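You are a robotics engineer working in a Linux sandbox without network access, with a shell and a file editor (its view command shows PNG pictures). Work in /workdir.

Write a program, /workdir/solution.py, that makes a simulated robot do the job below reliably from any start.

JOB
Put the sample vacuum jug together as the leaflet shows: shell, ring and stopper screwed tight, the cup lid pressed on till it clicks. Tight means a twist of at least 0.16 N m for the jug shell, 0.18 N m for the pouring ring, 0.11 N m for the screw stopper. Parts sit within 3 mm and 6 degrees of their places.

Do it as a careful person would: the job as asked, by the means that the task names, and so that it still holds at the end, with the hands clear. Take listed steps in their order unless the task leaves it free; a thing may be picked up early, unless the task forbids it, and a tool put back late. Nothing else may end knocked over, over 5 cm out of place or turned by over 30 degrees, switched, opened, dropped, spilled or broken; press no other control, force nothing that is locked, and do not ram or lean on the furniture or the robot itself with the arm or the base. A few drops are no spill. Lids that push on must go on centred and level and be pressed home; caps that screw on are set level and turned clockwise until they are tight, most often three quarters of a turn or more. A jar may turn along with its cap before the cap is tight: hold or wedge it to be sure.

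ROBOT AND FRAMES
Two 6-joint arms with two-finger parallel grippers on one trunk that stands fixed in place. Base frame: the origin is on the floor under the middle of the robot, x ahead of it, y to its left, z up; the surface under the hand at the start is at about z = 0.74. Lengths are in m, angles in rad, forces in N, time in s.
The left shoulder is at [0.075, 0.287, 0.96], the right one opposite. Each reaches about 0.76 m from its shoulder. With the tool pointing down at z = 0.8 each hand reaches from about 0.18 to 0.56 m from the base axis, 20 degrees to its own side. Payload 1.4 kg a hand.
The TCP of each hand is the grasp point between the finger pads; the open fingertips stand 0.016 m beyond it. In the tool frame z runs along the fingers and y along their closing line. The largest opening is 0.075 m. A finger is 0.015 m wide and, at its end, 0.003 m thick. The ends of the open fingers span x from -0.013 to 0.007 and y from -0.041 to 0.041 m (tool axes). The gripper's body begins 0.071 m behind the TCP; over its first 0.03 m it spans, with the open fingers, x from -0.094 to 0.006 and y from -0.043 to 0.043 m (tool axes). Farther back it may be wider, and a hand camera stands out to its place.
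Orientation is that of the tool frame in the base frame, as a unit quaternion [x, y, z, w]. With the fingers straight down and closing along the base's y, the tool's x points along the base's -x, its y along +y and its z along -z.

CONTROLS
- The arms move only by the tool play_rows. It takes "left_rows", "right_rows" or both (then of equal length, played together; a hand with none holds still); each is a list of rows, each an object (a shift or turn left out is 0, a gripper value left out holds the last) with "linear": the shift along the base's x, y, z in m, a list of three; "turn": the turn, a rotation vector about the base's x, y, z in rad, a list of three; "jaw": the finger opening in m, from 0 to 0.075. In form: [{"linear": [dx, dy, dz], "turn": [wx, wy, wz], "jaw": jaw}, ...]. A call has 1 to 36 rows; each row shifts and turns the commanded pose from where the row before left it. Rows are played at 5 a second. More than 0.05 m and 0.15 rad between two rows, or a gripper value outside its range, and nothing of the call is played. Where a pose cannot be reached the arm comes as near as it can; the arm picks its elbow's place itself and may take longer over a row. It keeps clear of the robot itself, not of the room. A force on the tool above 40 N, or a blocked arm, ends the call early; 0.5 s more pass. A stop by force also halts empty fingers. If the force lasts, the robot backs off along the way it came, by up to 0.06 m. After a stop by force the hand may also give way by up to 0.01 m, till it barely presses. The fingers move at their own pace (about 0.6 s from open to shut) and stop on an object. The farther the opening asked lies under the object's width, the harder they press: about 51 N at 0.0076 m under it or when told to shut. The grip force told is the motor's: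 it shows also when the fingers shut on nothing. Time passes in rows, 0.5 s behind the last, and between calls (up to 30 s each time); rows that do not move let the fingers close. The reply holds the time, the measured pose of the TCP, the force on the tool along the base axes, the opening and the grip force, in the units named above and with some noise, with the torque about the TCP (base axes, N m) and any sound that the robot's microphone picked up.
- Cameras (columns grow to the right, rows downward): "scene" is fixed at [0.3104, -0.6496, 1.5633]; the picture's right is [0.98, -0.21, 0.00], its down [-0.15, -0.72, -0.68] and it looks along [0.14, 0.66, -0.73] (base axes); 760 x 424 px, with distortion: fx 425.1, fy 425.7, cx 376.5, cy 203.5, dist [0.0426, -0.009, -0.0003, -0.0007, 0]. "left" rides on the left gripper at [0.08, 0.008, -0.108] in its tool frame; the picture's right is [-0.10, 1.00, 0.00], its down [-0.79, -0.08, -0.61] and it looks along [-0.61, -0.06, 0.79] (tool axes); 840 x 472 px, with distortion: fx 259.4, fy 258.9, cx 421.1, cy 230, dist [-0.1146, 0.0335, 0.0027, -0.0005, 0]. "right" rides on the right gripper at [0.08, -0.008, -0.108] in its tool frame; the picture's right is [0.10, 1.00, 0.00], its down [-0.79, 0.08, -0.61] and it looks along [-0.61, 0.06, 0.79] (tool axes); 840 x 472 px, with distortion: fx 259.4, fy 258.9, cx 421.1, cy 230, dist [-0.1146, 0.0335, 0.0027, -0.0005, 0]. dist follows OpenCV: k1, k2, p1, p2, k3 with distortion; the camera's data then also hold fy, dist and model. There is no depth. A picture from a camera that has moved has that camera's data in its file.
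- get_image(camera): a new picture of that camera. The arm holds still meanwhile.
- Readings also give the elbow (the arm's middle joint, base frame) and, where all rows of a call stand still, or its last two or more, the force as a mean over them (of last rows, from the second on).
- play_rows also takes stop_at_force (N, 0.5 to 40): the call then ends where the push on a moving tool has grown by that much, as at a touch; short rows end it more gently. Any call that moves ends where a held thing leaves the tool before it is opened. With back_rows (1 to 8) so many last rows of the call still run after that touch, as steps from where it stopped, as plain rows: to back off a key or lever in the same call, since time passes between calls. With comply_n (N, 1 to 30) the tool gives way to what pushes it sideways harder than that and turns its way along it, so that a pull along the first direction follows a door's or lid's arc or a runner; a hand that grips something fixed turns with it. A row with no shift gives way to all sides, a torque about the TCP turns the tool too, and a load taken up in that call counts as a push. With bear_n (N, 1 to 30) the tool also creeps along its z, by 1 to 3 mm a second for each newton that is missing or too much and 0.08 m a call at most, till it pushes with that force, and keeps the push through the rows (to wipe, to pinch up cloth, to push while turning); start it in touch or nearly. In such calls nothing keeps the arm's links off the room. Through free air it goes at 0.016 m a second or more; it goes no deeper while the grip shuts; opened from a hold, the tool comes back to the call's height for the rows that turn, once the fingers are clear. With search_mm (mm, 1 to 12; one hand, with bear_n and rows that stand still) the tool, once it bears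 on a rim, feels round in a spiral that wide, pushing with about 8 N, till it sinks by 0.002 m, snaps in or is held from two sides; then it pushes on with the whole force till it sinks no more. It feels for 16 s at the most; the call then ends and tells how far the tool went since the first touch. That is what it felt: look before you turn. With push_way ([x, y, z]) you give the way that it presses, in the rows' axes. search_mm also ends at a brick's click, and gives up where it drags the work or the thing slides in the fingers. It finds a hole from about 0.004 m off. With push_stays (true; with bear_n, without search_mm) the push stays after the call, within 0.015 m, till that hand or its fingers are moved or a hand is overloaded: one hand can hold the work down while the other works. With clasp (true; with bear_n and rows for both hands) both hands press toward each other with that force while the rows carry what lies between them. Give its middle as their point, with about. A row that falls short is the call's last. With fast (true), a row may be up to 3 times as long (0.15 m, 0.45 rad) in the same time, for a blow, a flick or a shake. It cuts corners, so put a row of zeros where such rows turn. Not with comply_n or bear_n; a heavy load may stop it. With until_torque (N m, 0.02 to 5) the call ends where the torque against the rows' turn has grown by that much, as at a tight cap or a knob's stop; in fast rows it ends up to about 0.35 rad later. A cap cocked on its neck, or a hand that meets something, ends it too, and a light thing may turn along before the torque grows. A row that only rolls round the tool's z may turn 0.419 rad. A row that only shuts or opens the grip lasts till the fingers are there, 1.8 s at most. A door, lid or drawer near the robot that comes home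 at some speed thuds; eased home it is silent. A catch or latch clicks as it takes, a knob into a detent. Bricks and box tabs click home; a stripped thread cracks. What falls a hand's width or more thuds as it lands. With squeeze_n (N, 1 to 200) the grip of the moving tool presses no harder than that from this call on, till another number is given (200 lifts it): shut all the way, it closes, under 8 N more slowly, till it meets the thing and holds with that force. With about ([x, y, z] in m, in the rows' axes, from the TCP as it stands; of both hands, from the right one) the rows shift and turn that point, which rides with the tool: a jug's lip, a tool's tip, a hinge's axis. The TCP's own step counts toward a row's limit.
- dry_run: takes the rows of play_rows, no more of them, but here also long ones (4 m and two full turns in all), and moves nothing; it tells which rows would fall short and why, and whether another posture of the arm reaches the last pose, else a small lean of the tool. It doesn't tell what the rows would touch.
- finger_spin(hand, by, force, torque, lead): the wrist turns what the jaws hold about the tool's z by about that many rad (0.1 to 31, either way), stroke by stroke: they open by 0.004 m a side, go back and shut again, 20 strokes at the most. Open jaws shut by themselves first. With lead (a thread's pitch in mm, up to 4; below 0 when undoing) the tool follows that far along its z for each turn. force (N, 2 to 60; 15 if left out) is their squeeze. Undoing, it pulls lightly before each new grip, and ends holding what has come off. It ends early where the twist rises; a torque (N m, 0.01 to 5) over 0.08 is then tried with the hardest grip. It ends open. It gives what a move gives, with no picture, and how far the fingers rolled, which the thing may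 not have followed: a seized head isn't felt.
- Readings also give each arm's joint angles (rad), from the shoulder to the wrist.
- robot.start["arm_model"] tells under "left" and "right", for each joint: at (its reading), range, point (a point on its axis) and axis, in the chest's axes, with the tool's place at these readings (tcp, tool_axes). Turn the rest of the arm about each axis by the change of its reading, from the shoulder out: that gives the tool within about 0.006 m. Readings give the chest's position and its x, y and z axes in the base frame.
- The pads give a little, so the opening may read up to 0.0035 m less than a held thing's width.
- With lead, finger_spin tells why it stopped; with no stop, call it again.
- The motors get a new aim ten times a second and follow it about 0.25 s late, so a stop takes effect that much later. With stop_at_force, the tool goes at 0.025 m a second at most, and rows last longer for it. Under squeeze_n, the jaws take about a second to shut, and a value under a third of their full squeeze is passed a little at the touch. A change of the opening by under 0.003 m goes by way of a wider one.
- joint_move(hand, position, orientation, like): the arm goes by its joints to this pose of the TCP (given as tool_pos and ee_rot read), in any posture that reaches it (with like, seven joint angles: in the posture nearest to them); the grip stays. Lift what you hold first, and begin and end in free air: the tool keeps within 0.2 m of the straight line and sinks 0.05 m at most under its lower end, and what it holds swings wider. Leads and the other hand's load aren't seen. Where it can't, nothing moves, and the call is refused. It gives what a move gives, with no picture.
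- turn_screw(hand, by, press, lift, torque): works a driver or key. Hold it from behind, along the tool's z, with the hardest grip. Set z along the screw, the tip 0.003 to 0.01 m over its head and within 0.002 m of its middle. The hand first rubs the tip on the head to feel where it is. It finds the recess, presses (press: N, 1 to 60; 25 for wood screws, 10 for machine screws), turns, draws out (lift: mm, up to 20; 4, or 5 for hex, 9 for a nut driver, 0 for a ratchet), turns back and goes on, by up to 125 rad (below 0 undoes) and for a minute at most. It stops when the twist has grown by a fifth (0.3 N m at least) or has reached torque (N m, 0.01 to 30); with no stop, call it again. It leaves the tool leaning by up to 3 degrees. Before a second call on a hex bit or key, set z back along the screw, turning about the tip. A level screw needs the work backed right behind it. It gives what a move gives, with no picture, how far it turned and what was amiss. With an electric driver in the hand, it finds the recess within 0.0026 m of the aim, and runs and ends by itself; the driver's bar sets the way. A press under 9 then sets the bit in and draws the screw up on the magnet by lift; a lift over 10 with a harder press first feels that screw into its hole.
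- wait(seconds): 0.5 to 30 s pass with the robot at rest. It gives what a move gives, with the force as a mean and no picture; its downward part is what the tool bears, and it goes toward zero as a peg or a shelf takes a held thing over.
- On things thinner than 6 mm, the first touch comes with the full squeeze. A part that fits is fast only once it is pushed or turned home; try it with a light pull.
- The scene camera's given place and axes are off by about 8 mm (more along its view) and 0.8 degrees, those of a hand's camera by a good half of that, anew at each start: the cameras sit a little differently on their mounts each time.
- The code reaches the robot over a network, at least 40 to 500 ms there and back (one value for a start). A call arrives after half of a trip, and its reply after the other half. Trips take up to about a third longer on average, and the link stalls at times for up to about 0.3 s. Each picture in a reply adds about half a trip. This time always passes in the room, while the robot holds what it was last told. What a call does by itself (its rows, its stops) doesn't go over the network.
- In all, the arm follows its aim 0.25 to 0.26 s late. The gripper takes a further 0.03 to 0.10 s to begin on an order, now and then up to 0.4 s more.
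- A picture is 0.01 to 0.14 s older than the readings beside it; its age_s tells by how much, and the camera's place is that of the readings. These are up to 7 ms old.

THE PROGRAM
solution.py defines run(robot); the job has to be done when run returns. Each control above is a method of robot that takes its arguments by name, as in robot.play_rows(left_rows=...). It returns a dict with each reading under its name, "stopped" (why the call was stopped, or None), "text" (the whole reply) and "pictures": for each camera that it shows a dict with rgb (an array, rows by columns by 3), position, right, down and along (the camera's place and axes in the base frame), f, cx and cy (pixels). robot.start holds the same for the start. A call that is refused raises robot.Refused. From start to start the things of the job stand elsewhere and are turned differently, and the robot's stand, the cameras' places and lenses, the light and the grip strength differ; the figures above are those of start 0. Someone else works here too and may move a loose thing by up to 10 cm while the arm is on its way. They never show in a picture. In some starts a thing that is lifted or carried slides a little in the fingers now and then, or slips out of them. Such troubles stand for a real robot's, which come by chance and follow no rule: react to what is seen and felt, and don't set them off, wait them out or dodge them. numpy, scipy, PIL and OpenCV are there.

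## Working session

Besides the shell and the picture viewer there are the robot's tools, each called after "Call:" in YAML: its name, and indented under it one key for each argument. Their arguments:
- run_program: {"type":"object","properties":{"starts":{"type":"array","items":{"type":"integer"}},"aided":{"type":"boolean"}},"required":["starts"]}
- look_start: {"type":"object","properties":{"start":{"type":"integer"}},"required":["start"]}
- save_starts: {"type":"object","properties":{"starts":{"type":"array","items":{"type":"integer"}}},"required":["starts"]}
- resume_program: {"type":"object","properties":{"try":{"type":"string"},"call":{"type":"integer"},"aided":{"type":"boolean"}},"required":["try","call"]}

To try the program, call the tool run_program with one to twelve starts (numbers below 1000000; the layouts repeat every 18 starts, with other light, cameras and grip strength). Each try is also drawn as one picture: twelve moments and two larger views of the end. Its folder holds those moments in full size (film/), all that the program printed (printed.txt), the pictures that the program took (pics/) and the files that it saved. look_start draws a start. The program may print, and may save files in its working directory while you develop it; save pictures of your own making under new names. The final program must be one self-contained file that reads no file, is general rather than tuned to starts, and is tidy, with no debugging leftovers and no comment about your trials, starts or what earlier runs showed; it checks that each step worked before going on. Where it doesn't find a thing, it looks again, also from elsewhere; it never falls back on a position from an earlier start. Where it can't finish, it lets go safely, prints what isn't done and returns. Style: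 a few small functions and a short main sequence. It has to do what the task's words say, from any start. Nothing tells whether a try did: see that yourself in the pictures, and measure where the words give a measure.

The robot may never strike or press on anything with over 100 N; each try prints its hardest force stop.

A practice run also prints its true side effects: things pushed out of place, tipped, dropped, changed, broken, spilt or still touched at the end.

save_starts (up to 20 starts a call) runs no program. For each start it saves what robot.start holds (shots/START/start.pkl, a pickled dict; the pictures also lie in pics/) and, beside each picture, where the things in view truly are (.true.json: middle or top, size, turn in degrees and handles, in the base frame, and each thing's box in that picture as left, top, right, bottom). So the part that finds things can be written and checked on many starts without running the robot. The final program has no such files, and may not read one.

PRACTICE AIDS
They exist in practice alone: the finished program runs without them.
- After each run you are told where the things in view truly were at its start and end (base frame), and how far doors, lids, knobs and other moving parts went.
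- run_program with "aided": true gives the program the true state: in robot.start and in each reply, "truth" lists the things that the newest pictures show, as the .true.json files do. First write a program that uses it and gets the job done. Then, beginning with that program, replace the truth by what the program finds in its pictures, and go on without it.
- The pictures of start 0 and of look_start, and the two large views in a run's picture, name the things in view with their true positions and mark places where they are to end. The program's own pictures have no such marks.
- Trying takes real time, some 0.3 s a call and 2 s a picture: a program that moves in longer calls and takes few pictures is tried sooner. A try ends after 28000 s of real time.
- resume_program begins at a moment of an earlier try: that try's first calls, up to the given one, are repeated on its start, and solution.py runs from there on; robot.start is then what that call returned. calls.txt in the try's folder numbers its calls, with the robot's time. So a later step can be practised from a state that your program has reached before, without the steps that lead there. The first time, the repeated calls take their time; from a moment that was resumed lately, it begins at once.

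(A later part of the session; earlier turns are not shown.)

```bash
cd /workdir; cat src/b_things.py src/c_vision.py
```

```text
# ---------------------------------------------------------------- the things and their shapes

TABLE_Z, BOARD_Z = 0.740, 0.749
BOARD_HALF = np.array([0.16, 0.44])
FIXTURES = {"post": (-0.010, -0.190), "socket": (-0.125, -0.275)}  # on the board, from its middle

# Sections of the turned shapes: (radius, height) in mm, counter-clockwise.
SECTIONS = {
    "base": [(0, 0), (51, 0.6), (51, 9.5), (46, 9.5), (46, 19.9), (43.4, 22), (43.2, 3.1), (7.7, 3.1), (6.6, 8.1), (0, 8.1)],
    "cushion": [(8.6, 0), (29, 0), (29, 13), (26.9, 13), (26.9, 8), (8.6, 8)],
    "liner": [(0, 0), (23, 0), (40, 18), (40, 98.7), (22.7, 124.6), (17.3, 124.6), (17.3, 159.7), (15, 160), (15, 110), (0, 110)],
    "seal": [(18.3, 0), (22.4, 0), (22.4, 11.8), (18.3, 11.8)],
    "shell": [(47.5, 0), (50.3, 0), (50.3, 104.8), (46.9, 112), (43.5, 119), (30.3, 138.7), (25.8, 138.7), (25.8, 167.4),
              (23, 168.2), (23, 139), (47.5, 104)],
    "handle": [(26.8, 0), (31.1, 0), (31.1, 14.1), (26.8, 14.1)],
    "ring": [(26.5, 0), (29.5, 0), (29.5, 20), (22, 20), (20.8, 30), (16.5, 30), (15.6, 16.5), (26.5, 16.5)],
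    "stopper": [(0, 0), (13.6, 0), (13.6, 28.4), (19.3, 28.4), (18.7, 44.4), (0, 46)],
    "cup": [(23, 0), (27.3, 0), (27.1, 33.4), (0, 34), (0, 31), (23, 31)],
    "post": [(0, 0), (50.2, 0), (50.2, 22), (30.7, 22), (30.7, 95), (25.3, 95), (25.3, 111), (0, 111)],
    "socket": [(14, 0), (20, 0), (20, 12), (14, 12)],
}
BOW = np.array([(31, 0, 7), (70, 0, 7), (80.2, 0, -36), (75.5, 0, -75.3), (60, 0, -85)]) * MM
BOW_RADIUS = 6.1 * MM
COLOURS = {"base": "teal", "cushion": "red", "liner": "grey", "seal": "grey", "shell": "teal", "handle": "teal",
           "ring": "grey", "stopper": "black", "cup": "teal"}


class Turned:
    """A solid of revolution about the z axis of its frame."""

    def __init__(self, section, frame=np.eye(4)):
        self.corners, self.frame = np.array(section, float) * MM, frame
        self.sides = np.roll(self.corners, -1, 0) - self.corners
        self.ways = unit(self.sides)
        self.normals = self.ways[:, ::-1] * (1, -1)
        self.radius, self.height = self.corners.max(0)

    def hides(self, points, eye):
        """Which of the points lie behind the solid, seen from eye."""
        back = inverse(self.frame)
        p = carry(back, points)
        ray = carry(back, eye) - p
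        rise = np.where(np.abs(self.sides[:, 1]) < 1e-6, 1e-6, self.sides[:, 1])
        slope, above = self.sides[:, 0] / rise, p[:, 2:] - self.corners[:, 1]
        r0, r1 = self.corners[:, 0] + slope * above, slope * ray[:, 2:]
        a = (ray[:, :2] ** 2).sum(1)[:, None] - r1 * r1
        b = (p[:, :2] * ray[:, :2]).sum(1)[:, None] - r0 * r1
        square = b * b - a * ((p[:, :2] ** 2).sum(1)[:, None] - r0 * r0)
        t = (np.sqrt(np.maximum(square, 0)) * np.array([-1, 1])[:, None, None] - b) / (a + 1e-30)
        along = (above + t * ray[:, 2:]) / rise
        return ((square > 0) & (t > 0) & (t < 1) & (along >= 0) & (along <= 1)).any((0, 2))

    def outline(self, eye, step):
        """Points on the rims and flanks seen from eye, with their tangents and outward normals."""
        x, y, z = carry(inverse(self.frame), eye)
        facing, rows = np.arctan2(y, x), []
        for i, (corner, side, way, normal) in enumerate(zip(self.corners, self.sides, self.ways, self.normals)):
            if corner[0] > 0 and way @ self.ways[i - 1] < 0.85:
                angles = facing + np.linspace(0, 2 * np.pi, max(8, int(2 * np.pi * corner[0] / step)), endpoint=False)
                rows.append(np.c_[angles, np.tile([*corner, 0, 0, 1, *unit(normal + self.normals[i - 1])], (len(angles), 1))])
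            graze = (normal @ corner - normal[1] * z) / (normal[0] * np.hypot(x, y) + 1e-12)
            if normal[0] > 1e-3 and abs(graze) < 1:
                count = max(1, int(np.linalg.norm(side) / step))
                spots = corner + ((np.arange(count) + 0.5) / count)[:, None] * side
                for angle in facing + np.arccos(graze) * np.array([1, -1]):
                    rows.append(np.c_[np.full(count, angle), spots, np.tile([*way, 0, *normal], (count, 1))])
        angle, r, h, tr, th, around, nr, nh = np.vstack(rows).T[:, :, None]
        out = np.c_[np.cos(angle), np.sin(angle), 0 * angle]
        axes = self.frame[:3, :3].T
        return (carry(self.frame, r * out + h * UP), (tr * out + th * UP + around * np.cross(UP, out)) @ axes,
                (nr * out + nh * UP) @ axes)

    def skin(self, step):
        """Points spread over the surface."""
        rings = [corner + side * f for corner, side in zip(self.corners, self.sides)
                 for f in np.arange(0, 1, step / np.linalg.norm(side))]
        return carry(self.frame, np.array([(r * np.cos(a), r * np.sin(a), h) for r, h in rings
                                           for a in np.linspace(0, 2 * np.pi, max(6, int(2 * np.pi * r / step)), endpoint=False)]))

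    def distance(self, points):
        """Distance of points from the surface, below zero inside."""
        p = carry(inverse(self.frame), points)
        rel = np.c_[np.hypot(p[:, 0], p[:, 1]), p[:, 2]][:, None] - self.corners
        along = np.clip((rel * self.sides).sum(2) / (self.sides ** 2).sum(1), 0, 1)
        apart = np.linalg.norm(rel - along[..., None] * self.sides, axis=2)
        apart[:, (self.corners[:, 0] == 0) & (self.sides[:, 0] == 0)] = 1
        level = rel[..., 1] / np.where(self.sides[:, 1] == 0, 1e-12, self.sides[:, 1])
        inside = ((level >= 0) & (level < 1) & (level * self.sides[:, 0] > rel[..., 0])).sum(1) % 2
        return apart.min(1) * (1 - 2 * inside)


def rod(start, end, radius):
    length = np.linalg.norm(end - start) / MM
    return Turned([(0, 0), (radius / MM, 0), (radius / MM, length), (0, length)], aligned(shift(*start), unit(end - start)))


class Thing:
    """A rigid thing: its solids and, once found, its pose (origin in the middle of its foot)."""

    def __init__(self, name, pose=None):
        self.name, self.pose, self.picked_at = name, pose, None
        self.solids = [Turned(SECTIONS[name])]
        self.radius, self.height = self.solids[0].radius, self.solids[0].height
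        if name == "handle":
            self.solids += [rod(a, b, BOW_RADIUS) for a, b in zip(BOW, BOW[1:])]
        self.skins = [solid.skin(self.radius / 3.5) for solid in self.solids]
        self.skin = np.vstack(self.skins)
        self.middle = (self.skin.min(0) + self.skin.max(0)) / 2
        self.size = np.linalg.norm(self.skin - self.middle, axis=1).max()

    def pieces(self, pose=None):
        """Sets of points whose hulls cover the thing."""
        return [carry(self.pose if pose is None else pose, skin) for skin in self.skins]

    def hides(self, points, eye, pose=None):
        back = inverse(self.pose if pose is None else pose)
        return np.any([solid.hides(carry(back, points), carry(back, eye)) for solid in self.solids], 0)

    def outline(self, eye, step, pose):
        parts = [solid.outline(carry(inverse(pose), eye), step) for solid in self.solids]
        parts[1:] = [[a[np.abs(part[1] @ solid.frame[:3, 2]) > 0.9] for a in part] for part, solid in zip(parts[1:], self.solids[1:])]
        points, tangents, normals = (np.vstack(column) for column in zip(*parts))
        seen = ~self.hides(carry(pose, points + 0.3 * MM * normals), eye, pose)
        return carry(pose, points[seen]), tangents[seen] @ pose[:3, :3].T

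    def distance(self, points, pose=None):
        """Distance of points from the surface; a lower bound for those that are far off."""
        local = carry(inverse(self.pose if pose is None else pose), points)
        apart = np.linalg.norm(local - self.middle, axis=1) - self.size
        near = apart < 0.08
        if near.any():
            apart[near] = np.min([solid.distance(local[near]) for solid in self.solids], 0)
        return apart


class Balls:
    """Balls, as rows of x, y, z and radius, that stand in a camera's way."""

    def __init__(self, rows):
        self.middles, self.radii = rows[:, :3], rows[:, 3]

    def hides(self, points, eye):
        along = np.clip(unit(points - eye) @ (self.middles - eye).T, 0, None)
        inside = self.radii ** 2 - ((self.middles - eye) ** 2).sum(1) + along ** 2
        return ((inside > 0) & (along - np.sqrt(np.abs(inside)) < np.linalg.norm(points - eye, axis=1)[:, None])).any(1)


class Group:
    """Things that move as one, with its origin at pose."""

    def __init__(self, pose, things):
        self.pose, self.members = pose, [(thing, inverse(pose) @ thing.pose) for thing in things]

    def pieces(self):
        return [piece for thing, place in self.members for piece in thing.pieces(self.pose @ place)]

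    def hides(self, points, eye, pose=None):
        pose = self.pose if pose is None else pose
        return np.any([thing.hides(points, eye, pose @ place) for thing, place in self.members], 0)

    def contours(self, eye, step, pose):
        return [thing.outline(eye, step, pose @ place) for thing, place in self.members]

    def outline(self, eye, step, pose):
        points, tangents = (np.vstack(column) for column in zip(*self.contours(eye, step, pose)))
        seen = ~self.hides(points + 3 * MM * unit(eye - points), eye, pose)
        return points[seen], tangents[seen]


class Board(Group):
    """The work board with its two wooden fixtures; the origin is the middle of its top."""
    name = "board" #D

    def __init__(self, pose):
        super().__init__(pose, [Thing(name, pose @ shift(*place)) for name, place in FIXTURES.items()])

    def margins(self):
        """Sets of points whose hulls cover the leaflet, the tub and the board's edges."""
        def box(low, high):
            return np.array(list(itertools.product(*np.linspace(low, high, 7).T)))

        leaflet = box((0.172, -0.185, -0.009), (0.18, 0.27, 0.265))
        leaflet[:, 0] += 0.7 * (leaflet[:, 2] + 0.009)
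        corners = np.c_[BOARD_HALF * [(-1, -1), (1, -1), (1, 1), (-1, 1), (-1, -1)], np.zeros(5)]
        edges = [box(a - 0.009 * UP, b) for ends in itertools.pairwise(corners) for a, b in itertools.pairwise(np.linspace(*ends, 16))]
        return [carry(self.pose, points) for points in (leaflet, box((-0.35, -0.7, 0), (-0.08, -0.47, 0.09)), *edges)]

    def contours(self, eye, step, pose):
        lines = super().contours(eye, step, pose)
        corners = carry(pose, np.c_[BOARD_HALF * [(-1, -1), (1, -1), (1, 1), (-1, 1)], np.zeros(4)])
        for a, b in zip(corners, np.roll(corners, -1, 0)):
            points, way = np.linspace(a, b, int(np.linalg.norm(b - a) / step / 1.5)), unit(b - a)
            for drop in (0, BOARD_Z - TABLE_Z)[:1 + ((eye - a) @ np.cross(way, UP) > 0.05)]:
                lines.append((points - drop * UP, np.tile(way, (len(points), 1))))
        return lines

    def inside(self, points):
        """How far points lie within the board's edge, seen from above."""
        return (BOARD_HALF - np.abs(carry(inverse(self.pose), points)[..., :2])).min(-1)

    def on_table(self, points):
        """Which points lie over the part of the table that is in reach."""
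        x, y, _ = carry(inverse(self.pose), points).T
        return (points[:, 0] > 0.18) & (x > -0.39) & (x < 0.19) & (y > -0.56) & (y < 0.62)

    def floor(self, points):
        return np.where(self.inside(points) > 0, BOARD_Z, TABLE_Z)

    def ground(self, points):
        """Distance from the table and the board's plate."""
        return np.minimum(points[:, 2] - TABLE_Z, np.maximum(-self.inside(points), points[:, 2] - BOARD_Z))

    def distance(self, points):
        """Distance from the fixtures, the leaflet behind the board, the tub beside it and the robot's platform."""
        x, y, z = (carry(inverse(self.pose), points) + (BOARD_Z - TABLE_Z) * UP).T
        leaflet = np.max([(0.172 + 0.7 * z - x) / 1.22, np.abs(y - 0.04) - 0.23, z - 0.27], 0)
        tub = np.max([y + 0.467, x + 0.075, z - 0.1], 0)
        platform = np.maximum(points[:, 0] - 0.164, points[:, 2] - 0.864)
        fixtures = [thing.distance(points, self.pose @ place) for thing, place in self.members]
        return np.min([leaflet, tub, platform, *fixtures], 0)


# ---------------------------------------------------------------- seeing

# One finger in the tool frame (mm, y from its pad outwards): its pointed end and its root.
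FINGER = [np.array(piece) * MM for piece in (
    [(7, 0, 15.3), (-6, 0, 15.3), (7, 2.5, 15.3), (-6, 2.5, 15.3), (7, 0, -12), (7, 7, -12), (-27, 0, -12), (-20, 7, -12)],
    [(7, 0, -12), (7, 7, -12), (-27, 0, -12), (-20, 7, -12), (7, 23, -50), (7, 25, -71), (7, 3, -71), (-66, 3, -63), (-45, 24, -71)])]
FINGER_EDGE = np.array([(-39.9, 0.5, -28.3), (-6.7, -0.5, 14.3), (5.9, -0.2, 15.1), (6.7, 2.5, 14.8), (7.2, 7, -12.7), (7.5, 22.4, -50.2)]) * MM
PALM = np.array(list(itertools.product((8, -94), (-50, 50), (-63, -100)))) * MM


def sample(image, pixels):
    flat = pixels.reshape(-1, 2).astype(np.float32)
    rows = np.resize(flat, (len(flat) // 4096 + 1, 4096 if len(flat) > 4095 else len(flat) + 1, 2))
    values = cv2.remap(image, rows, None, cv2.INTER_LINEAR, borderMode=cv2.BORDER_REPLICATE)
    return values.reshape(-1, *image.shape[2:])[:len(flat)].reshape(*pixels.shape[:-1], *image.shape[2:])


def camera_pose(picture):
    pose = shift(*picture["position"])
    pose[:3, :3] = Rotation.from_matrix(np.array([picture[k] for k in ("right", "down", "along")]).T).as_matrix()
    return pose


class View:
    """One picture of a hand camera, with the joint angles at which it was taken."""

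    def __init__(self, arm, picture):
        self.arm, self.rgb, self.width = arm, picture["rgb"], arm.width
        self.wobble, self.doubt, self.blockers = np.zeros(6), WOBBLE, []
        self.q = joints_for(arm.side, camera_pose(picture) @ inverse(arm.given_mount))
        self.focal = np.array([picture["f"], picture.get("fy", picture["f"])], np.float32)
        self.centre = np.array([picture["cx"] - 0.8, picture["cy"] - 1.0], np.float32)
        self.lens = [float(k) for k in picture.get("dist", np.zeros(4))[:4]]
        self.mask = self.gripper_mask()

    @property
    def pose(self):
        return nudged(self.arm.tool_at(self.q) @ self.arm.mount, self.wobble)

    def effect(self):
        """How the camera's pose changes with each of the arm's errors."""
        pose, errors, columns = self.pose, self.arm.errors, []
        for change in np.eye(len(errors)) * 1e-5:
            self.arm.set_errors(errors + change)
            columns.append(gap(pose, self.pose) / 1e-5)
        self.arm.set_errors(errors)
        return np.array(columns).T

    def colours(self, blur):
        """The picture with its greys made neutral and of middle brightness."""
        return cv2.GaussianBlur((self.rgb * self.arm.gain).astype(np.float32), (0, 0), blur)

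    def pixels(self, local):
        """Pixels of points in the camera's frame; far off the picture where they are not in front."""
        k1, k2, p1, p2 = self.lens
        depth = np.maximum(local[..., 2], 1e-3)
        x, y = np.clip(local[..., 0] / depth, -4, 4), np.clip(local[..., 1] / depth, -4, 4)
        r2 = x * x + y * y
        scale = 1 + r2 * (k1 + k2 * r2) + 2 * (p1 * y + p2 * x)
        return np.stack([x * scale + p2 * r2, y * scale + p1 * r2], -1) * self.focal + self.centre

    def project(self, points):
        return self.pixels(carry(inverse(self.pose).astype(points.dtype), points))

    def rays(self, pixels):
        """The directions in which the pixels look."""
        flat = (pixels - self.centre) / self.focal
        rays = np.c_[flat, np.ones(len(flat))]
        for _ in range(8):
            rays[:, :2] += 0.7 * (pixels - self.pixels(rays)) / self.focal
        return rays @ self.pose[:3, :3].T

    def gripper_mask(self):
        mask = np.zeros(self.rgb.shape[:2], np.uint8)
        fingers = [(piece + (0, self.width / 2, 0)) * (1, side, 1) for piece in FINGER for side in (1, -1)]
        for corners in fingers + [PALM]:
            hull = cv2.convexHull(self.pixels(carry(inverse(self.arm.mount), corners)).round().astype(np.int32))
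            cv2.fillConvexPoly(mask, hull, 1)
        mask[[0, -1]] = mask[:, [0, -1]] = 1
        return cv2.dilate(mask, cv2.getStructuringElement(cv2.MORPH_ELLIPSE, (7, 7)))

    def uncovered(self, pieces):
        """One where the picture shows neither the gripper nor the hull of any of the pieces, else zero."""
        mask = self.mask.copy()
        for piece in pieces:
            cv2.fillConvexPoly(mask, cv2.convexHull(self.project(piece).round().astype(np.int32)), 1)
        return (cv2.dilate(mask, np.ones((7, 7))) == 0).astype(np.float32)

    def shows(self, pixels):
        return sample(self.mask, pixels) == 0

    def sees(self, points, things):
        """Which of the points are in the picture and hidden neither by the gripper nor by the things."""
        eye, seen = self.pose[:3, 3], self.shows(self.project(points))
        for thing in [*self.blockers, *things]:
            if seen.any():
                seen[seen] = ~thing.hides(points[seen] + MM * unit(eye - points[seen]), eye)
        return seen

    def outline(self, thing, pose, others=(), spacing=3):
        """Outline of the thing at pose, without what the gripper or the others hide."""
        eye = self.pose[:3, 3]
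        step = max(1.5 * MM, spacing * np.linalg.norm(eye - pose[:3, 3]) / self.focal[0])
        points, tangents = thing.outline(eye, step, pose)
        seen = self.sees(points, [other for other in dict.fromkeys(others) if other is not thing])
        return points[seen], tangents[seen]

    def edges(self, points, tangents, reach):
        """The strongest edges across each outline point: offsets (px), strengths (0 to 1) and px per m."""
        back = inverse(self.pose)
        local = carry(back, points)
        at = self.pixels(local)
        along = unit(self.pixels(local + 1e-4 * tangents @ back[:3, :3].T) - at)
        across = along[:, ::-1] * (1, -1)
        gain = np.stack([((self.pixels(local + 1e-5 * axis) - at) * across).sum(1) / 1e-5 for axis in back[:3, :3].T], 1)
        steps = np.arange(-reach - 1, reach + 1.1, 0.5)
        line = at[:, None] + steps[:, None] * across[:, None]
        light = (self.colours(0.6) / 128) ** 2
        light = np.mean([sample(light, line + k * along[:, None]) for k in (-1, 0, 1)], 0)
        slope = np.linalg.norm(light[:, 2:] - light[:, :-2], axis=2)
        before, peak, after = slope[:, :-2], slope[:, 1:-1], slope[:, 2:]
        offsets = steps[2:-2] + np.clip(0.25 * (before - after) / np.minimum(before - 2 * peak + after, -1e-9), -0.5, 0.5)
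        contrast = 64 * peak / np.sqrt(light[:, 2:-2].mean(2) + 0.02)
        contrast *= (peak >= before) & (peak > after) & self.shows(line[:, 2:-2])
        best = np.argsort(-contrast, 1)[:, :6]
        return np.take_along_axis(offsets, best, 1), np.clip((np.take_along_axis(contrast, best, 1) - 4) / 14, 0, 1), gain

    def edge_distances(self):
        """For each of eight directions, how far (in quarter pixels) each pixel is from an edge that runs that way."""
        image = np.sqrt(self.colours(0.9) + 8) * 100
        slopes = [cv2.Sobel(image, -1, *way) for way in ((1, 0), (0, 1))]
        strongest = np.hypot(*slopes).argmax(2)[..., None]
        dx, dy = (np.take_along_axis(slope, strongest, 2)[..., 0] for slope in slopes)
        grain = np.median(np.hypot(dx, dy))
        edges = cv2.Canny(dx.astype(np.int16), dy.astype(np.int16), 30 + 2 * grain, 60 + 3 * grain, L2gradient=True) * (self.mask == 0) > 0
        way = np.arctan2(dx, -dy) * (8 / np.pi)
        return np.array([np.minimum(4 * cv2.distanceTransform((~edges | (np.abs((way - i + 4) % 8 - 4) > 0.9)).astype(np.uint8), cv2.DIST_L2, 3), 255)
                         for i in range(8)]).astype(np.uint8)


def colour_match(rgb, colour):
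    """From 0 to 1: how well balanced pixels match a named colour."""
    r, g, b = np.moveaxis(rgb, -1, 0) + 6
    warm, yellow, bright = (r - g) / (r + g), (g - b) / (g + b), (r + g + b) / 3
    margins = {"teal": [(-warm - 0.06) / 0.08, (yellow + 0.13) / 0.04],
               "red": [(warm - 0.17) / 0.08, (warm - yellow - 0.05) / 0.08],
               "wood": [(warm - 0.04) / 0.04, (yellow - 0.1) / 0.06, (yellow - warm + 0.02) / 0.04],
               "black": [(115 - bright) / 30, (0.14 - np.abs(warm)) / 0.06],
               "grey": [(0.14 - np.abs(warm)) / 0.06, (0.16 - yellow) / 0.06]}[colour]
    return np.clip(np.min(margins, 0), 0, 1).astype(np.float32)


def settle(offsets, strengths, jacobian, prior, reach, tries=0):
    """The step that lays the outline points on edges; it is expected near prior, with a spread of one."""
    def weigh(moved, width):
        return strengths * np.exp(-0.5 * ((offsets - moved[:, None]) / width) ** 2)

    def descend(step, widest):
        for width in np.repeat([w for w in (12, 8, 5, 3, 2, 1.3, 0.8) if w <= widest], 5):
            moved = jacobian @ step
            votes = weigh(moved, width)
            total = votes.sum(1)
            weight = total / (total + 0.15) / (2 * width) ** 2
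            miss = (votes * offsets).sum(1) / (total + 1e-9) - moved
            normal = jacobian.T @ (jacobian * weight[:, None]) + np.eye(len(step))
            step = step + 1.4 * np.linalg.solve(normal, jacobian.T @ (weight * miss) + prior - step)
        return step

    def score(step, width):
        return np.log1p(weigh(jacobian @ step, width).sum(1) / 0.15).sum() / 4 - 0.5 * ((step - prior) ** 2).sum()

    seeds = sorted(prior + RANDOM.normal(size=(tries, len(prior))), key=lambda seed: -score(seed, 2.0))
    found = [descend(np.zeros(len(prior)), reach / 2)] + [descend(seed, 2) for seed in seeds[:5]]
    return max(found, key=lambda step: score(step, 0.8))


def rigid_jacobian(points, gain, origin):
    return np.c_[gain, np.cross(points - origin, gain)]


def doubt(shifts, turns, frame=np.eye(4), origin=None):
    """How far (mm, degrees) a pose at origin may be off along and about the axes of frame, as a matrix of steps."""
    axes, lever = frame[:3, :3], np.zeros(3) if origin is None else origin - frame[:3, 3]
    return np.block([[axes, np.cross(axes.T, lever).T], [np.zeros((3, 3)), axes]]) * np.r_[np.ones(3) * shifts * MM, np.ones(3) * turns * DEG]


def adjust(views, doubts, reaches, others=(), arms=(), tries=0):
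    """Moves the things in doubts, within their doubt, until their outlines match the views.

    Each view may wobble a little, and the errors of the arms that are given are fitted along.
    Returns, for each thing, the share of its outline that lies on edges.
    """
    things, starts = list(doubts), [thing.pose for thing in doubts]
    first_view = len(ARM_DOUBT) * len(arms)
    first_thing = first_view + 6 * len(views)
    state = np.concatenate([arm.errors / ARM_DOUBT for arm in arms] + [view.wobble / view.doubt for view in views] + [np.zeros(6 * len(things))])
    for reach in reaches:
        rows = []
        for i, view in enumerate(views):
            effect = view.effect() * ARM_DOUBT if arms else None
            for j, thing in enumerate(things):
                points, tangents = view.outline(thing, thing.pose, [*things, *others], 5 if arms else 3)
                if len(points) > 5:
                    offsets, strengths, gain = view.edges(points, tangents, reach)
                    jacobian, camera = np.zeros((len(points), len(state))), -rigid_jacobian(points, gain, view.pose[:3, 3])
                    if arms:
                        jacobian[:, len(ARM_DOUBT) * arms.index(view.arm):][:, :len(ARM_DOUBT)] = camera @ effect
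                    jacobian[:, first_view + 6 * i:][:, :6] = camera * view.doubt
                    jacobian[:, first_thing + 6 * j:][:, :6] = rigid_jacobian(points, gain, thing.pose[:3, 3]) @ doubts[thing]
                    rows.append((offsets, strengths, jacobian, np.full((len(points), 1), j)))
        if not rows:
            return dict.fromkeys(things, 0.0)
        offsets, strengths, jacobian, owners = (np.vstack(column) for column in zip(*rows))
        step = settle(offsets, strengths, jacobian, -state, reach, tries * (reach > 4))
        state = state + step
        for arm, errors in zip(arms, state[:first_view].reshape(-1, len(ARM_DOUBT))):
            arm.set_errors(errors * ARM_DOUBT)
        for view, wobble in zip(views, state[first_view:first_thing].reshape(-1, 6)):
            view.wobble = wobble * view.doubt
        for thing, start, change in zip(things, starts, state[first_thing:].reshape(-1, 6)):
            thing.pose = nudged(start, doubts[thing] @ change)
    hits = (strengths * (np.abs(offsets - (jacobian @ step)[:, None]) < 1.0)).max(1)
    return {thing: hits[owners[:, 0] == j].sum() / ((owners == j).sum() + 10) for j, thing in enumerate(things)}


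# ---------------------------------------------------------------- calibrating the arms

# Doubt in an arm's joint zeros, its foot's place, its camera's place and axes relative to the fingers, and its foot's tilt.
ARM_DOUBT = np.r_[np.array([0.6, 0.3, 0.25, 4, 4, 4]) * DEG, np.array([3, 3, 3, 0.3, 0.3, 0.3]) * MM, np.full(5, 0.3 * DEG)]
MOUNT_DOUBT = np.r_[np.array([3, 3, 8]) * MM, np.full(3, 0.3 * DEG)]
WOBBLE = np.r_[np.full(3, 0.4 * MM), np.full(3, 0.08 * DEG)]


def balance(arm, views):
    """Finds the gains that make the greys in the arm's pictures neutral and of middle brightness."""
    arm.gain = 128 / np.maximum(np.median([np.percentile(view.rgb[:300], 65, axis=(0, 1)) for view in views], 0), 20)


def fit_mount(arm, views):
    """Finds where the camera sits on the gripper from the edges of the fingers in its pictures."""
    lines = [(a * (1, side, 1), b * (1, side, 1)) for side in (1, -1)
             for a, b in itertools.pairwise(FINGER_EDGE + (0, views[0].width / 2, 0))]
    points, tangents = np.array([(a + (b - a) * f, unit(b - a)) for a, b in lines
                                 for f in np.linspace(0.15, 0.85, 2 + int(np.linalg.norm(b - a) / 0.003))]).transpose(1, 0, 2)
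    state = np.zeros(6)
    for view in views:
        view.mask[:] = 0
    for reach, tries in ((24, 600), (6, 0), (3, 0)):
        rows = []
        for view in views:
            tool, camera = arm.tool_at(view.q), view.pose
            offsets, strengths, gain = view.edges(carry(tool, points), tangents @ tool[:3, :3].T, reach)
            rows.append((offsets, strengths, -rigid_jacobian(carry(inverse(arm.mount), points), gain @ camera[:3, :3], 0) * MOUNT_DOUBT))
        state = state + settle(*(np.vstack(column) for column in zip(*rows)), -state, reach, tries)
        arm.mount = arm.seen_mount = arm.given_mount @ nudged(np.eye(4), state * MOUNT_DOUBT)
    for view in views:
        view.mask = view.gripper_mask()


def rough_calibration(views, arms):
    """First figures for the wrists' errors and the board's place, from where the wooden post shows."""
    sightings = []
    for view in views:
        wood = ((colour_match(view.colours(1.5), "wood") > 0.5) & (view.mask == 0)).astype(np.uint8)
        count, labels, stats, middles = cv2.connectedComponentsWithStats(wood)
        for i in 1 + np.flatnonzero(stats[1:, 4] > 600):
            cut = view.mask[cv2.dilate((labels == i).astype(np.uint8), np.ones((5, 5))) > 0].any()
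            sightings.append((view, middles[i], 12 if cut else 3))
    places = np.array(list(itertools.product(np.arange(0.2, 0.9, 0.01), np.arange(-0.7, 0.7, 0.01), [BOARD_Z + 0.045])))
    apart = np.array([np.linalg.norm(view.project(places) - middle, axis=1) for view, middle, _ in sightings]).reshape(-1, len(places))
    best = np.exp(-0.5 * (apart / 30) ** 2).sum(0).argmax()
    sightings = list(itertools.compress(sightings, apart[:, best] < 80))
    if len(sightings) < 4:
        raise Trouble("the work board is not in sight")

    def misses(x):
        for arm, errors in zip(arms, x[2:].reshape(2, 3)):
            arm.set_errors(np.r_[0, 0, 0, errors, np.zeros(11)])
        seen = np.ravel([(view.project(np.array([*x[:2], BOARD_Z + 0.045])) - middle) / doubt for view, middle, doubt in sightings])
        return np.r_[seen / (1 + seen ** 2 / 4) ** 0.25, x[2:] / (3 * DEG)]

    x = least_squares(misses, np.r_[places[best, :2], np.zeros(6)], x_scale=0.01).x
    misses(x)
    return Board(shift(*(x[:2] - FIXTURES["post"]), BOARD_Z))
```

```bash
cd /workdir; cat src/e_find.py src/f_plan.py
```

```text
# ---------------------------------------------------------------- finding the parts

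# Joint angles, the same for either arm, that hold the hand well above everything on the table.
SURVEY = np.array([(-0.54, 0.14, 1.52, 1.38, 1.52, -0.54), (-0.24, 0.45, 1.15, 1.13, 1.75, -0.77), (0.22, 0.62, 0.88, 1.35, 1.6, -0.6),
                   (0.65, 0.35, 1.25, 1.10, 1.80, 0.98), (0.92, 0.40, 1.28, 1.38, 1.60, -0.38), (0.42, 0.06, 1.68, 1.38, 1.25, 0.30),
                   (-0.05, -0.22, 1.75, 1.28, 1.19, -1.1)])
PARKED = np.array([-0.93, -0.07, 1.72, 1.30, 1.57, -0.42])
SIGHTS = unit(np.array([way for way in itertools.product(range(-3, 4), repeat=3) if np.abs(way).max() == 3], np.float32))


class Search:
    """Looks for one part in some views, among the things that are known; it rests lift above the table."""

    def __init__(self, part, views, known, lift):
        self.part, self.views, self.board, self.lift = part, views, known[0], lift
        self.skin = (part.skin - part.middle)[RANDOM.permutation(len(part.skin))[:150]].astype(np.float32)
        self.templates = np.array([self.template(sight) for sight in SIGHTS], np.float32)
        self.edge_maps = [view.edge_distances() for view in views]
        pieces = [piece for thing in known for piece in thing.pieces()]
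        self.free = [view.uncovered(pieces) for view in views]
        self.colour = [colour_match(view.colours(1.2), COLOURS[part.name]) for view in views]
        self.seeds = np.vstack([self.sightings(*maps, pieces + self.board.margins()) for maps in zip(views, self.edge_maps, self.colour)])

    def template(self, sight):
        """Outline points seen from one side, the same a little farther along the outline, and some surface points."""
        points, tangents = self.part.outline(self.part.middle + 0.33 * sight, self.part.radius / 8, np.eye(4))
        picks = np.linspace(0, len(points) - 1, 44).astype(int)
        return np.vstack([points[picks] - self.part.middle, (points + MM * tangents)[picks] - self.part.middle, self.skin[:12]])

    def sightings(self, view, edge_map, colour, explained):
        """Places over the table at which the view may show an unexplained edge of the part."""
        rows, columns = np.nonzero((edge_map.min(0) == 0) & (cv2.dilate(colour, np.ones((3, 3))) * view.uncovered(explained) > 0.5))
        rays, eye = view.rays(np.c_[columns, rows]), view.pose[:3, 3]
        heights = TABLE_Z + RANDOM.uniform(0, 0.01 + self.part.size * 1.4, len(rays))
        places = eye + rays * ((heights - eye[2]) / np.minimum(rays[:, 2], -1e-3))[:, None]
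        return places[self.board.on_table(places)]

    def scores(self, turns, middles, blur):
        """How well the part, turned and placed so, agrees with the edges and colours in the views."""
        closeness = np.exp(-0.5 * (np.arange(256) / 4 / blur) ** 2).astype(np.float32)
        total = weights = 0
        for view, edge_map, free, colour in zip(self.views, self.edge_maps, self.free, self.colour):
            camera = view.pose.astype(np.float32)
            sights = (((camera[:3, 3] - middles)[:, None] @ turns)[:, 0] @ SIGHTS.T).argmax(1)
            local = (middles - camera[:3, 3]) @ camera[:3, :3]
            pixels = view.pixels(self.templates[sights] @ (turns.transpose(0, 2, 1) @ camera[:3, :3]) + local[:, None])
            along = pixels[:, 44:88] - pixels[:, :44]
            way = np.rint(np.arctan2(along[..., 1], along[..., 0]) * (8 / np.pi)).astype(int)
            columns, rows = (np.clip(pixels[..., i] + 0.5, 0, free.shape[1 - i] - 1).astype(int) for i in (0, 1))
            at = rows[:, :44], columns[:, :44]
            agree = closeness[edge_map[(way % 8, *at)]] - 0.7 * closeness[edge_map[((way + 4) % 8, *at)]]
            nearness = 1 / np.linalg.norm(local, axis=1)
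            total = total + (agree * free[at]).mean(1) * (0.15 + colour[rows[:, 88:], columns[:, 88:]].mean(1)) * nearness
            weights = weights + free[at].mean(1) * nearness
        return total / (weights + 3)

    def guesses(self, turns, spin):
        """The best poses, well apart, in which the part could rest; turns are its likely attitudes, spin their doubt."""
        if not len(self.seeds):
            return []
        middles = RANDOM.choice(self.seeds, len(turns)) - turns.apply(RANDOM.choice(self.skin, len(turns)))
        for blur, count in ((5, 120), (4, 80), (3, 60), (2.5, 40), (2, 30), (1.5, 20), (1.5, 4)):
            points = self.skin @ turns.as_matrix().transpose(0, 2, 1) + middles[:, None]
            middles[:, 2] += (self.board.floor(points) - points[..., 2]).max(1) + self.lift
            order = np.argsort(-self.scores(turns.as_matrix().astype(np.float32), middles.astype(np.float32), blur))[:3000]
            kinds, best = np.c_[middles / 0.015, turns.apply(UP) / 0.4, turns.apply((self.part.middle[0] / 0.01, 0, 0))], []
            while len(order) and len(best) < count:
                best.append(order[0])
                order = order[np.linalg.norm(kinds[order] - kinds[order[0]], axis=1) > 1]
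            picks = np.repeat(best, 30)
            noise = RANDOM.normal(size=(len(picks), 6)) * RANDOM.uniform(0.3, 1, (len(picks), 1)) * (np.arange(len(picks)) % 30 > 0)[:, None] * blur
            middles, turns = middles[picks] + noise[:, :3] * 2 * MM, Rotation.from_rotvec(noise[:, 3:] * spin) * turns[picks]
        return [nudged(np.eye(4), np.r_[middle, way]) @ shift(*-self.part.middle) for middle, way in zip(middles[::30], turns[::30].as_rotvec())]


def attitudes(part, upright):
    """Random attitudes in which the part may rest, and the doubt in them."""
    if part.name == "handle":
        return Rotation.random(30000, RANDOM), np.full(3, 0.06)
    tips = RANDOM.choice([0] if upright else [np.pi / 2, np.pi / 2, np.pi * (part.name != "seal")], 5000 if upright else 15000)
    return Rotation.from_euler("ZY", np.c_[RANDOM.uniform(-np.pi, np.pi, len(tips)), tips]), np.array([0.02, 0.02, 0.06])


def colour_share(part, views, others):
    """How much of the part's place has its colour in the views."""
    shares, skin = [], carry(part.pose, part.skin[::3])
    for view in views:
        pixels = view.project(skin)[view.sees(skin, [other for other in others if other is not part])]
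        shares += list(colour_match(sample(view.colours(0.8), pixels), COLOURS[part.name]))
    return np.sum(shares) / (len(shares) + 1)


def lies(part, pose):
    """Whether a round part at pose is on its side."""
    return bool(part.name != "handle" and 45 * DEG < lean(pose) < 135 * DEG)


def refit(part, views, others, reach=12, tilt=1.5):
    """Corrects the pose of a part at rest; returns how well it matches, from 0 to 1."""
    middle = shift(*carry(part.pose, part.middle))
    spin = tilt * (part.name == "handle" or lies(part, part.pose)) * 2
    spread = doubt(np.array([reach / 2.5, reach / 2.5, 2]), np.array([tilt, tilt, spin]), middle, part.pose[:3, 3])
    match = adjust(views, {part: spread}, (reach, 4, 2.5), others, tries=200)[part]
    return match * min(1, colour_share(part, views, others) / 0.45)


def come_to_rest(part, board):
    """Stands a part that is nearly upright, and clear of the board's edge, flat on the table or the board."""
    inside, low = board.inside(part.pose[:3, 3]), part.pose[2, 3] < BOARD_Z + 8 * MM
    if low and lean(part.pose) < 5 * DEG and part.name != "handle" and not -part.radius - 2 * MM < inside < 2 * MM:
        middle = carry(part.pose, part.middle)
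        part.pose = aligned(part.pose, UP)
        part.pose[:3, 3] = *middle[:2], board.floor(middle)


def best_fit(part, poses, views, others, tilt=6):
    """Sets the part to the pose, near one of the given ones, that best matches the nearest views; returns that match."""
    found = [(0, part.pose)]
    for part.pose in poses:
        middle = carry(part.pose, part.middle[None])
        near = sorted((view for view in views if view.shows(view.project(middle))[0]), key=lambda view: np.linalg.norm(view.pose[:3, 3] - middle))
        found.append((refit(part, near[:7], others, 7, tilt), part.pose))
    log("  fit", part.name, np.round([m for m, _ in found[1:]], 2)) #D
    match, part.pose = max(found, key=lambda pair: pair[0])
    return match


def find(part, views, others, lift=0.0):
    """Searches the table for the part and sets its pose; returns how well it matches."""
    search = Search(part, views, others, lift)
    for upright in (True, False):
        earlier = [] if part.pose is None else [part.pose]
        match = best_fit(part, earlier + search.guesses(*attitudes(part, upright)), views, others)
        if match > 0.55:
            break
    return match
# ---------------------------------------------------------------- planning

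# Where a part can be held: the width there, its middle's distance from the axis, and the heights for the fingertips (mm).
GRIPS = {"base": [(4.5, 44.6, 12.5, 14)], "cushion": [(58, 0, 2.5, 5)], "liner": [(34.5, 0, 137, 148)], "seal": [(45, 0, 3, 5)],
         "shell": [(51.5, 0, 146, 156)], "handle": [(62, 0, 1, 6)], "ring": [(59, 0, 7, 13), (44, 0, 22.5, 23)],
         "stopper": [(37.5, 0, 32.5, 36)], "cup": [(54, 0, 15, 26)]}
PAD = np.array([0, 0, 10 * MM])  # the middle of the fingertips in the tool frame
HOVER = 0.05
Grasp = collections.namedtuple("Grasp", "arm grip width")  # grip: the part's pose in the tool frame
Way = collections.namedtuple("Way", "cost grasp goal")


def raised(pose, height):
    return shift(z=height) @ pose


def backed(tool, distance):
    return tool @ shift(z=-distance)


def spun(pose, count=24):
    return np.array([pose @ turn(2, angle) for angle in np.linspace(0, 2 * np.pi, count, endpoint=False)])


def opening(width, room):
    return min(width + 2 * room, 0.075)


def grip_on(yaw, tilt, aside, height):
    """The grip on an upright part, with the fingers turned by yaw and leaning by tilt, their ends at height."""
    height = height + 5.5 * MM * abs(np.cos(tilt)) + 7 * MM * abs(np.sin(tilt))
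    return inverse(turn(2, yaw) @ shift(0, aside, height) @ turn(1, np.pi - tilt) @ shift(*-PAD))


def round_grip(part):
    """A random grip across the part's axis, the width between the fingers, and how poor a hold it is."""
    tilt, shallow = RANDOM.choice([RANDOM.uniform(-110, 110), RANDOM.uniform(0, 45)]) * DEG, RANDOM.uniform()
    row = RANDOM.integers(len(GRIPS[part.name]))
    width, aside, low, high = np.array(GRIPS[part.name][row]) * MM
    grip = grip_on(RANDOM.uniform(-np.pi, np.pi), tilt, aside * RANDOM.choice([-1, 1]), low + shallow * (high - low))
    return grip, width, 8 * (np.hypot(1, (tilt - 15 * DEG) / (70 * DEG)) - 1) + shallow + 2 * row


def bow_grip(pose):
    """The same for the bow of the handle that lies at pose; the fingers mostly close level."""
    i, shallow, slant = RANDOM.integers(len(BOW) - 1), RANDOM.uniform(), RANDOM.uniform(-70, 70) * DEG
    roll = RANDOM.normal() * RANDOM.choice([0.08, 0.7])
    along = unit(BOW[i + 1] - BOW[i]) * RANDOM.choice([-1, 1])
    across = unit(np.cross(pose[2, :3], along))
    frame = shift(*(BOW[i] + RANDOM.uniform(0.3, 1) * (BOW[i + 1] - BOW[i])))
    frame[:3, :3] = np.c_[-along, across, np.cross(across, along)]
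    tool = (frame @ turn(0, roll) @ shift(z=(11 - 7 * shallow) * MM) @ turn(1, slant)
            @ shift(np.clip(slant / 0.3, -1, 1) * 6.5 * MM, 0, -15.3 * MM))
    return inverse(tool), 2 * BOW_RADIUS, 0.5 + 0.5 * i + shallow + abs(slant) + abs(roll)


def strain(arm, tool, height=0.0):
    """How awkward a tool pose is for the arm; infinite if it, or the way to it from height above, is out of reach."""
    slack, q = arm.slack(tool), arm.joints(tool)
    if slack < 0.07 or height and min(arm.slack(raised(tool, height + 0.015)), arm.slack(backed(tool, HOVER))) < 0.03:
        return np.inf
    return 0.03 / slack ** 1.5 + 0.25 * q[5] ** 2 + (q[4] - np.pi / 2) ** 2


def crowding(leeway):
    return np.inf if leeway < 2 * MM else (max(0.016 - leeway, 0) / 0.005) ** 2


def apart(some, others):
    return (cdist(some[:, :3], others[:, :3]) - some[:, 3:] - others[:, 3]).min()


class Bench:
    """The arms and what is known of the things around them."""

    def __init__(self, robot):
        self.robot, self.arms = robot, [Arm(robot, name) for name in SIDE]
        self.board, self.parts = None, {}
        self.jug, self.fastened = [], []

    @property
    def things(self):
        return [self.board, *self.parts.values()]

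    def other(self, arm):
        return self.arms[arm is self.arms[0]]

    def over_jug(self, pose):
        return bool(self.jug) and np.linalg.norm((pose - self.jug[0].pose)[:2, 3]) < 0.04

    def room(self, pose):
        """How far the fingers open on each side of a part at pose."""
        return 0.006 if self.over_jug(pose) else 0.012

    def move_jug(self, step):
        for part in self.jug:
            part.pose = shift(*step) @ part.pose

    def distances(self, arm, q, width, held=None, grip=None):
        """How far the arm at joint angles q, with what it holds, is from each thing, the ground and the robot."""
        gripper, forearm, rest = arm.body(q, width)
        if held:
            skin = carry(arm.tool_at(q) @ grip, held.skin)
            gripper = np.vstack([gripper, np.c_[skin, np.zeros(len(skin))]])
        moving, other = np.vstack([gripper, forearm]), self.other(arm)
        return {**{thing: (thing.distance(moving[:, :3]) - moving[:, 3]).min() for thing in self.things if thing is not held},
                "ground": (self.board.ground(moving[:, :3]) - moving[:, 3]).min(),
                "robot": min(apart(gripper, rest), apart(moving, np.vstack(other.body(other.q, other.width))) - 0.01)}

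    def clearance(self, arm, q, width, held=None, grip=None):
        return min(self.distances(arm, q, width, held, grip).values())

    def leeway(self, grasp, part, pose, height=HOVER):
        """The room to spare when the open fingers come to the part at pose and lift it by height."""
        arm, grip, width = grasp
        tool, lying, least = pose @ inverse(grip), part.pose, np.inf
        part.pose = pose
        close = ["ground", part, *(self.jug if self.over_jug(pose) else ())]
        for way, held in [(backed(tool, d), None) for d in (0, 0.012, 0.028, HOVER)] + [(raised(tool, h), part) for h in np.arange(height, 0, -0.025)]:
            distances = self.distances(arm, arm.joints(way), opening(width, self.room(pose)))
            least = min(least, *(distance for thing, distance in distances.items() if thing not in close or distance < 0 and thing is not held))
            if least < 0:
                break
        part.pose = lying
        return least

    def grasps(self, part, pose, count):
        """Of some random grasps, those that are in reach at pose, with their cost."""
        for _ in range(count):
            grip, width, cost = bow_grip(pose) if part.name == "handle" and RANDOM.uniform() < 0.7 else round_grip(part)
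            tool = pose @ inverse(grip)
            for arm in self.arms if tool[2, 2] < -0.2 else ():
                effort = strain(arm, tool, HOVER)
                if effort < np.inf:
                    yield cost + effort, Grasp(arm, grip, width)

    def plan(self, part, pose, goals, height=HOVER, counts=(2000, 6000, 30000), limit=np.inf, onward=lambda index: 0):
        """The cheapest way, if any costs less than limit, to take the part from pose to one of the goals.

        The goal is entered from height above, and onward tells the cost of going on from it. More and more
        grasps are tried until one is good.
        """
        best = Way(limit, None, None)
        for count in counts:
            tried = 0
            for start, grasp in sorted(self.grasps(part, pose, count), key=lambda option: option[0]):
                if start >= best.cost or tried > count ** 0.5:
                    break
                ends = [strain(grasp.arm, goal @ inverse(grasp.grip), height) for goal in goals] if len(goals) < 30 else [0]
                if start + min(ends) < best.cost and (start := start + crowding(self.leeway(grasp, part, pose))) < best.cost:
                    tried += 1
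                    for end, index in sorted((strain(grasp.arm, goal @ inverse(grasp.grip), height), i) for i, goal in enumerate(goals)):
                        cost = start + end
                        if cost < best.cost and (cost := cost + crowding(self.leeway(grasp, part, goals[index], height))) < best.cost:
                            best = min(best, Way(cost + onward(index), grasp, goals[index]), key=lambda way: way.cost)
            if len(counts) > 1: log("plan", part.name, count, tried, round(best.cost, 2)) #D
            if best.cost < 3:
                break
        return best

    def free_spots(self, part, spread, count):
        """Places on the table, well apart, where the part has spread all round and both arms reach it; the best comes first."""
        spots = np.array(list(itertools.product(np.arange(0.26, 0.56, 0.01), np.arange(-0.4, 0.6, 0.01), [0])))
        spots[:, 2] = self.board.floor(spots)
        pieces = [piece for thing in self.things if thing is not part for piece in thing.pieces()]
        others = np.vstack([*pieces, *self.board.margins(), [(0.16, y, 0) for y in spots[:100, 1]]])
        room = cdist(spots[:, :2], others[:, :2]).min(1) - spread
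        reach = cdist(spots[:, :2], [(0.06, 0.3), (0.06, -0.3)])
        cost = np.where(room > 0.008, reach.max(1) + 4 * np.maximum(0.28 - reach.min(1), 0) + 3 * np.maximum(0.055 - room, 0), np.inf)
        best = []
        while len(best) < count and cost.min() < np.inf:
            best.append(spots[cost.argmin()])
            cost[np.linalg.norm(spots - best[-1], axis=1) < 0.1] = np.inf
        return best

    def viewpoints(self, arm, point, subjects):
        """Joint angles at which the arm's camera sees the subjects around point from two different sides."""
        skin = np.vstack([carry(thing.pose, thing.skin) for thing in subjects])
        skin = RANDOM.choice(skin[np.linalg.norm(skin - point, axis=1) < 0.12], 80)
        other, options, chosen = self.other(arm), [], []
        obstacles = [Balls(np.vstack(other.body(other.q, other.width))), *(thing for thing in self.things if thing not in subjects)]
        for spread in np.linspace(0.5, 1.5, 4000):
            bearing, (down, farther, twist) = RANDOM.uniform(-0.4, 2.4) * -arm.side, RANDOM.normal(size=3) * spread
            sight = tool_pose(point, bearing, (65 - 8 * down) * DEG) @ shift(z=-0.2 - 0.06 * abs(farther))
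            camera = sight @ turn(2, twist + np.pi / 2) @ turn(0, RANDOM.uniform(-0.55, -0.15)) @ turn(1, RANDOM.uniform(-0.7, 0.7))
            options.append((strain(arm, camera @ inverse(arm.mount)) / 2 + (down ** 2 + farther ** 2) / 2, bearing, camera @ inverse(arm.mount)))
        while len(chosen) < 2:
            best = 12, None, None
            for cost, bearing, tool in sorted(options, key=lambda option: option[0]):
                if cost < best[0]:
                    q = arm.joints(tool)
                    cost += 8 * (1 - arm.preview(q).shows(arm.preview(q).project(skin)).mean())
                    if cost < best[0] and self.clearance(arm, q, 0.075) > 0.025:
                        cost += 8 * np.any([thing.hides(skin, arm.preview(q).pose[:3, 3]) for thing in obstacles], 0).mean()
                        best = min(best, (cost, bearing, q), key=lambda option: option[0])
            log("  viewpoint", arm.name, round(best[0], 2), best[1] and round(best[1] / DEG), best[2]) #D
            if best[2] is None:
                break
            chosen.append(best[2])
            options = [(cost + 5 * np.cos(bearing - best[1]) ** 2, bearing, tool) for cost, bearing, tool in options]
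        return chosen

    def travel(self, arm, goal, jaw=None):
        """Takes the arm through free air to the joint angles goal."""
        def clearance(q):
            return self.clearance(arm, q, max(arm.width, jaw or 0), arm.held, arm.grip)

        def free(a, b):
            count = int(np.abs(b - a).max() / 0.04) + 2
            return all(clearance(q) > min(0.02, *(room + 0.04 * np.abs(q - end).max() for end, room in ends))
                       for q in RANDOM.permutation(np.linspace(a, b, count)[1:-1]))

        def ways():
            yield [] if free(start, goal) else None
            outward, inward = [], []
            for spread in np.linspace(0.15, 0.7, 500):
                via = start + (goal - start) * RANDOM.uniform() + spread * RANDOM.normal((0, -0.4, -0.6, 0, 0, 0))
                if arm.slack(arm.tool_at(via)) > 0.05 and np.allclose(arm.joints(arm.tool_at(via)), via, atol=0.01) and clearance(via) > 0.03:
                    out, back = free(start, via), free(via, goal)
                    outward, inward = outward + [via] * out, inward + [via] * back
                    yield [via] if out and back else None
                    yield from ([via, end] for end in inward[-6:] if out and free(via, end))
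                    yield from ([first, via] for first in outward[-6:] if back and free(first, via))

        start = arm.q
        ends = [(end, clearance(end) - 0.002) for end in (start, goal)]
        way = next((way for way in ways() if way is not None), None)
        if way is None:
            raise Trouble("no free way for the arm")
        arm.swing([*way, goal], pace=0.6 if arm.held else 1.0, jaw=jaw)
```

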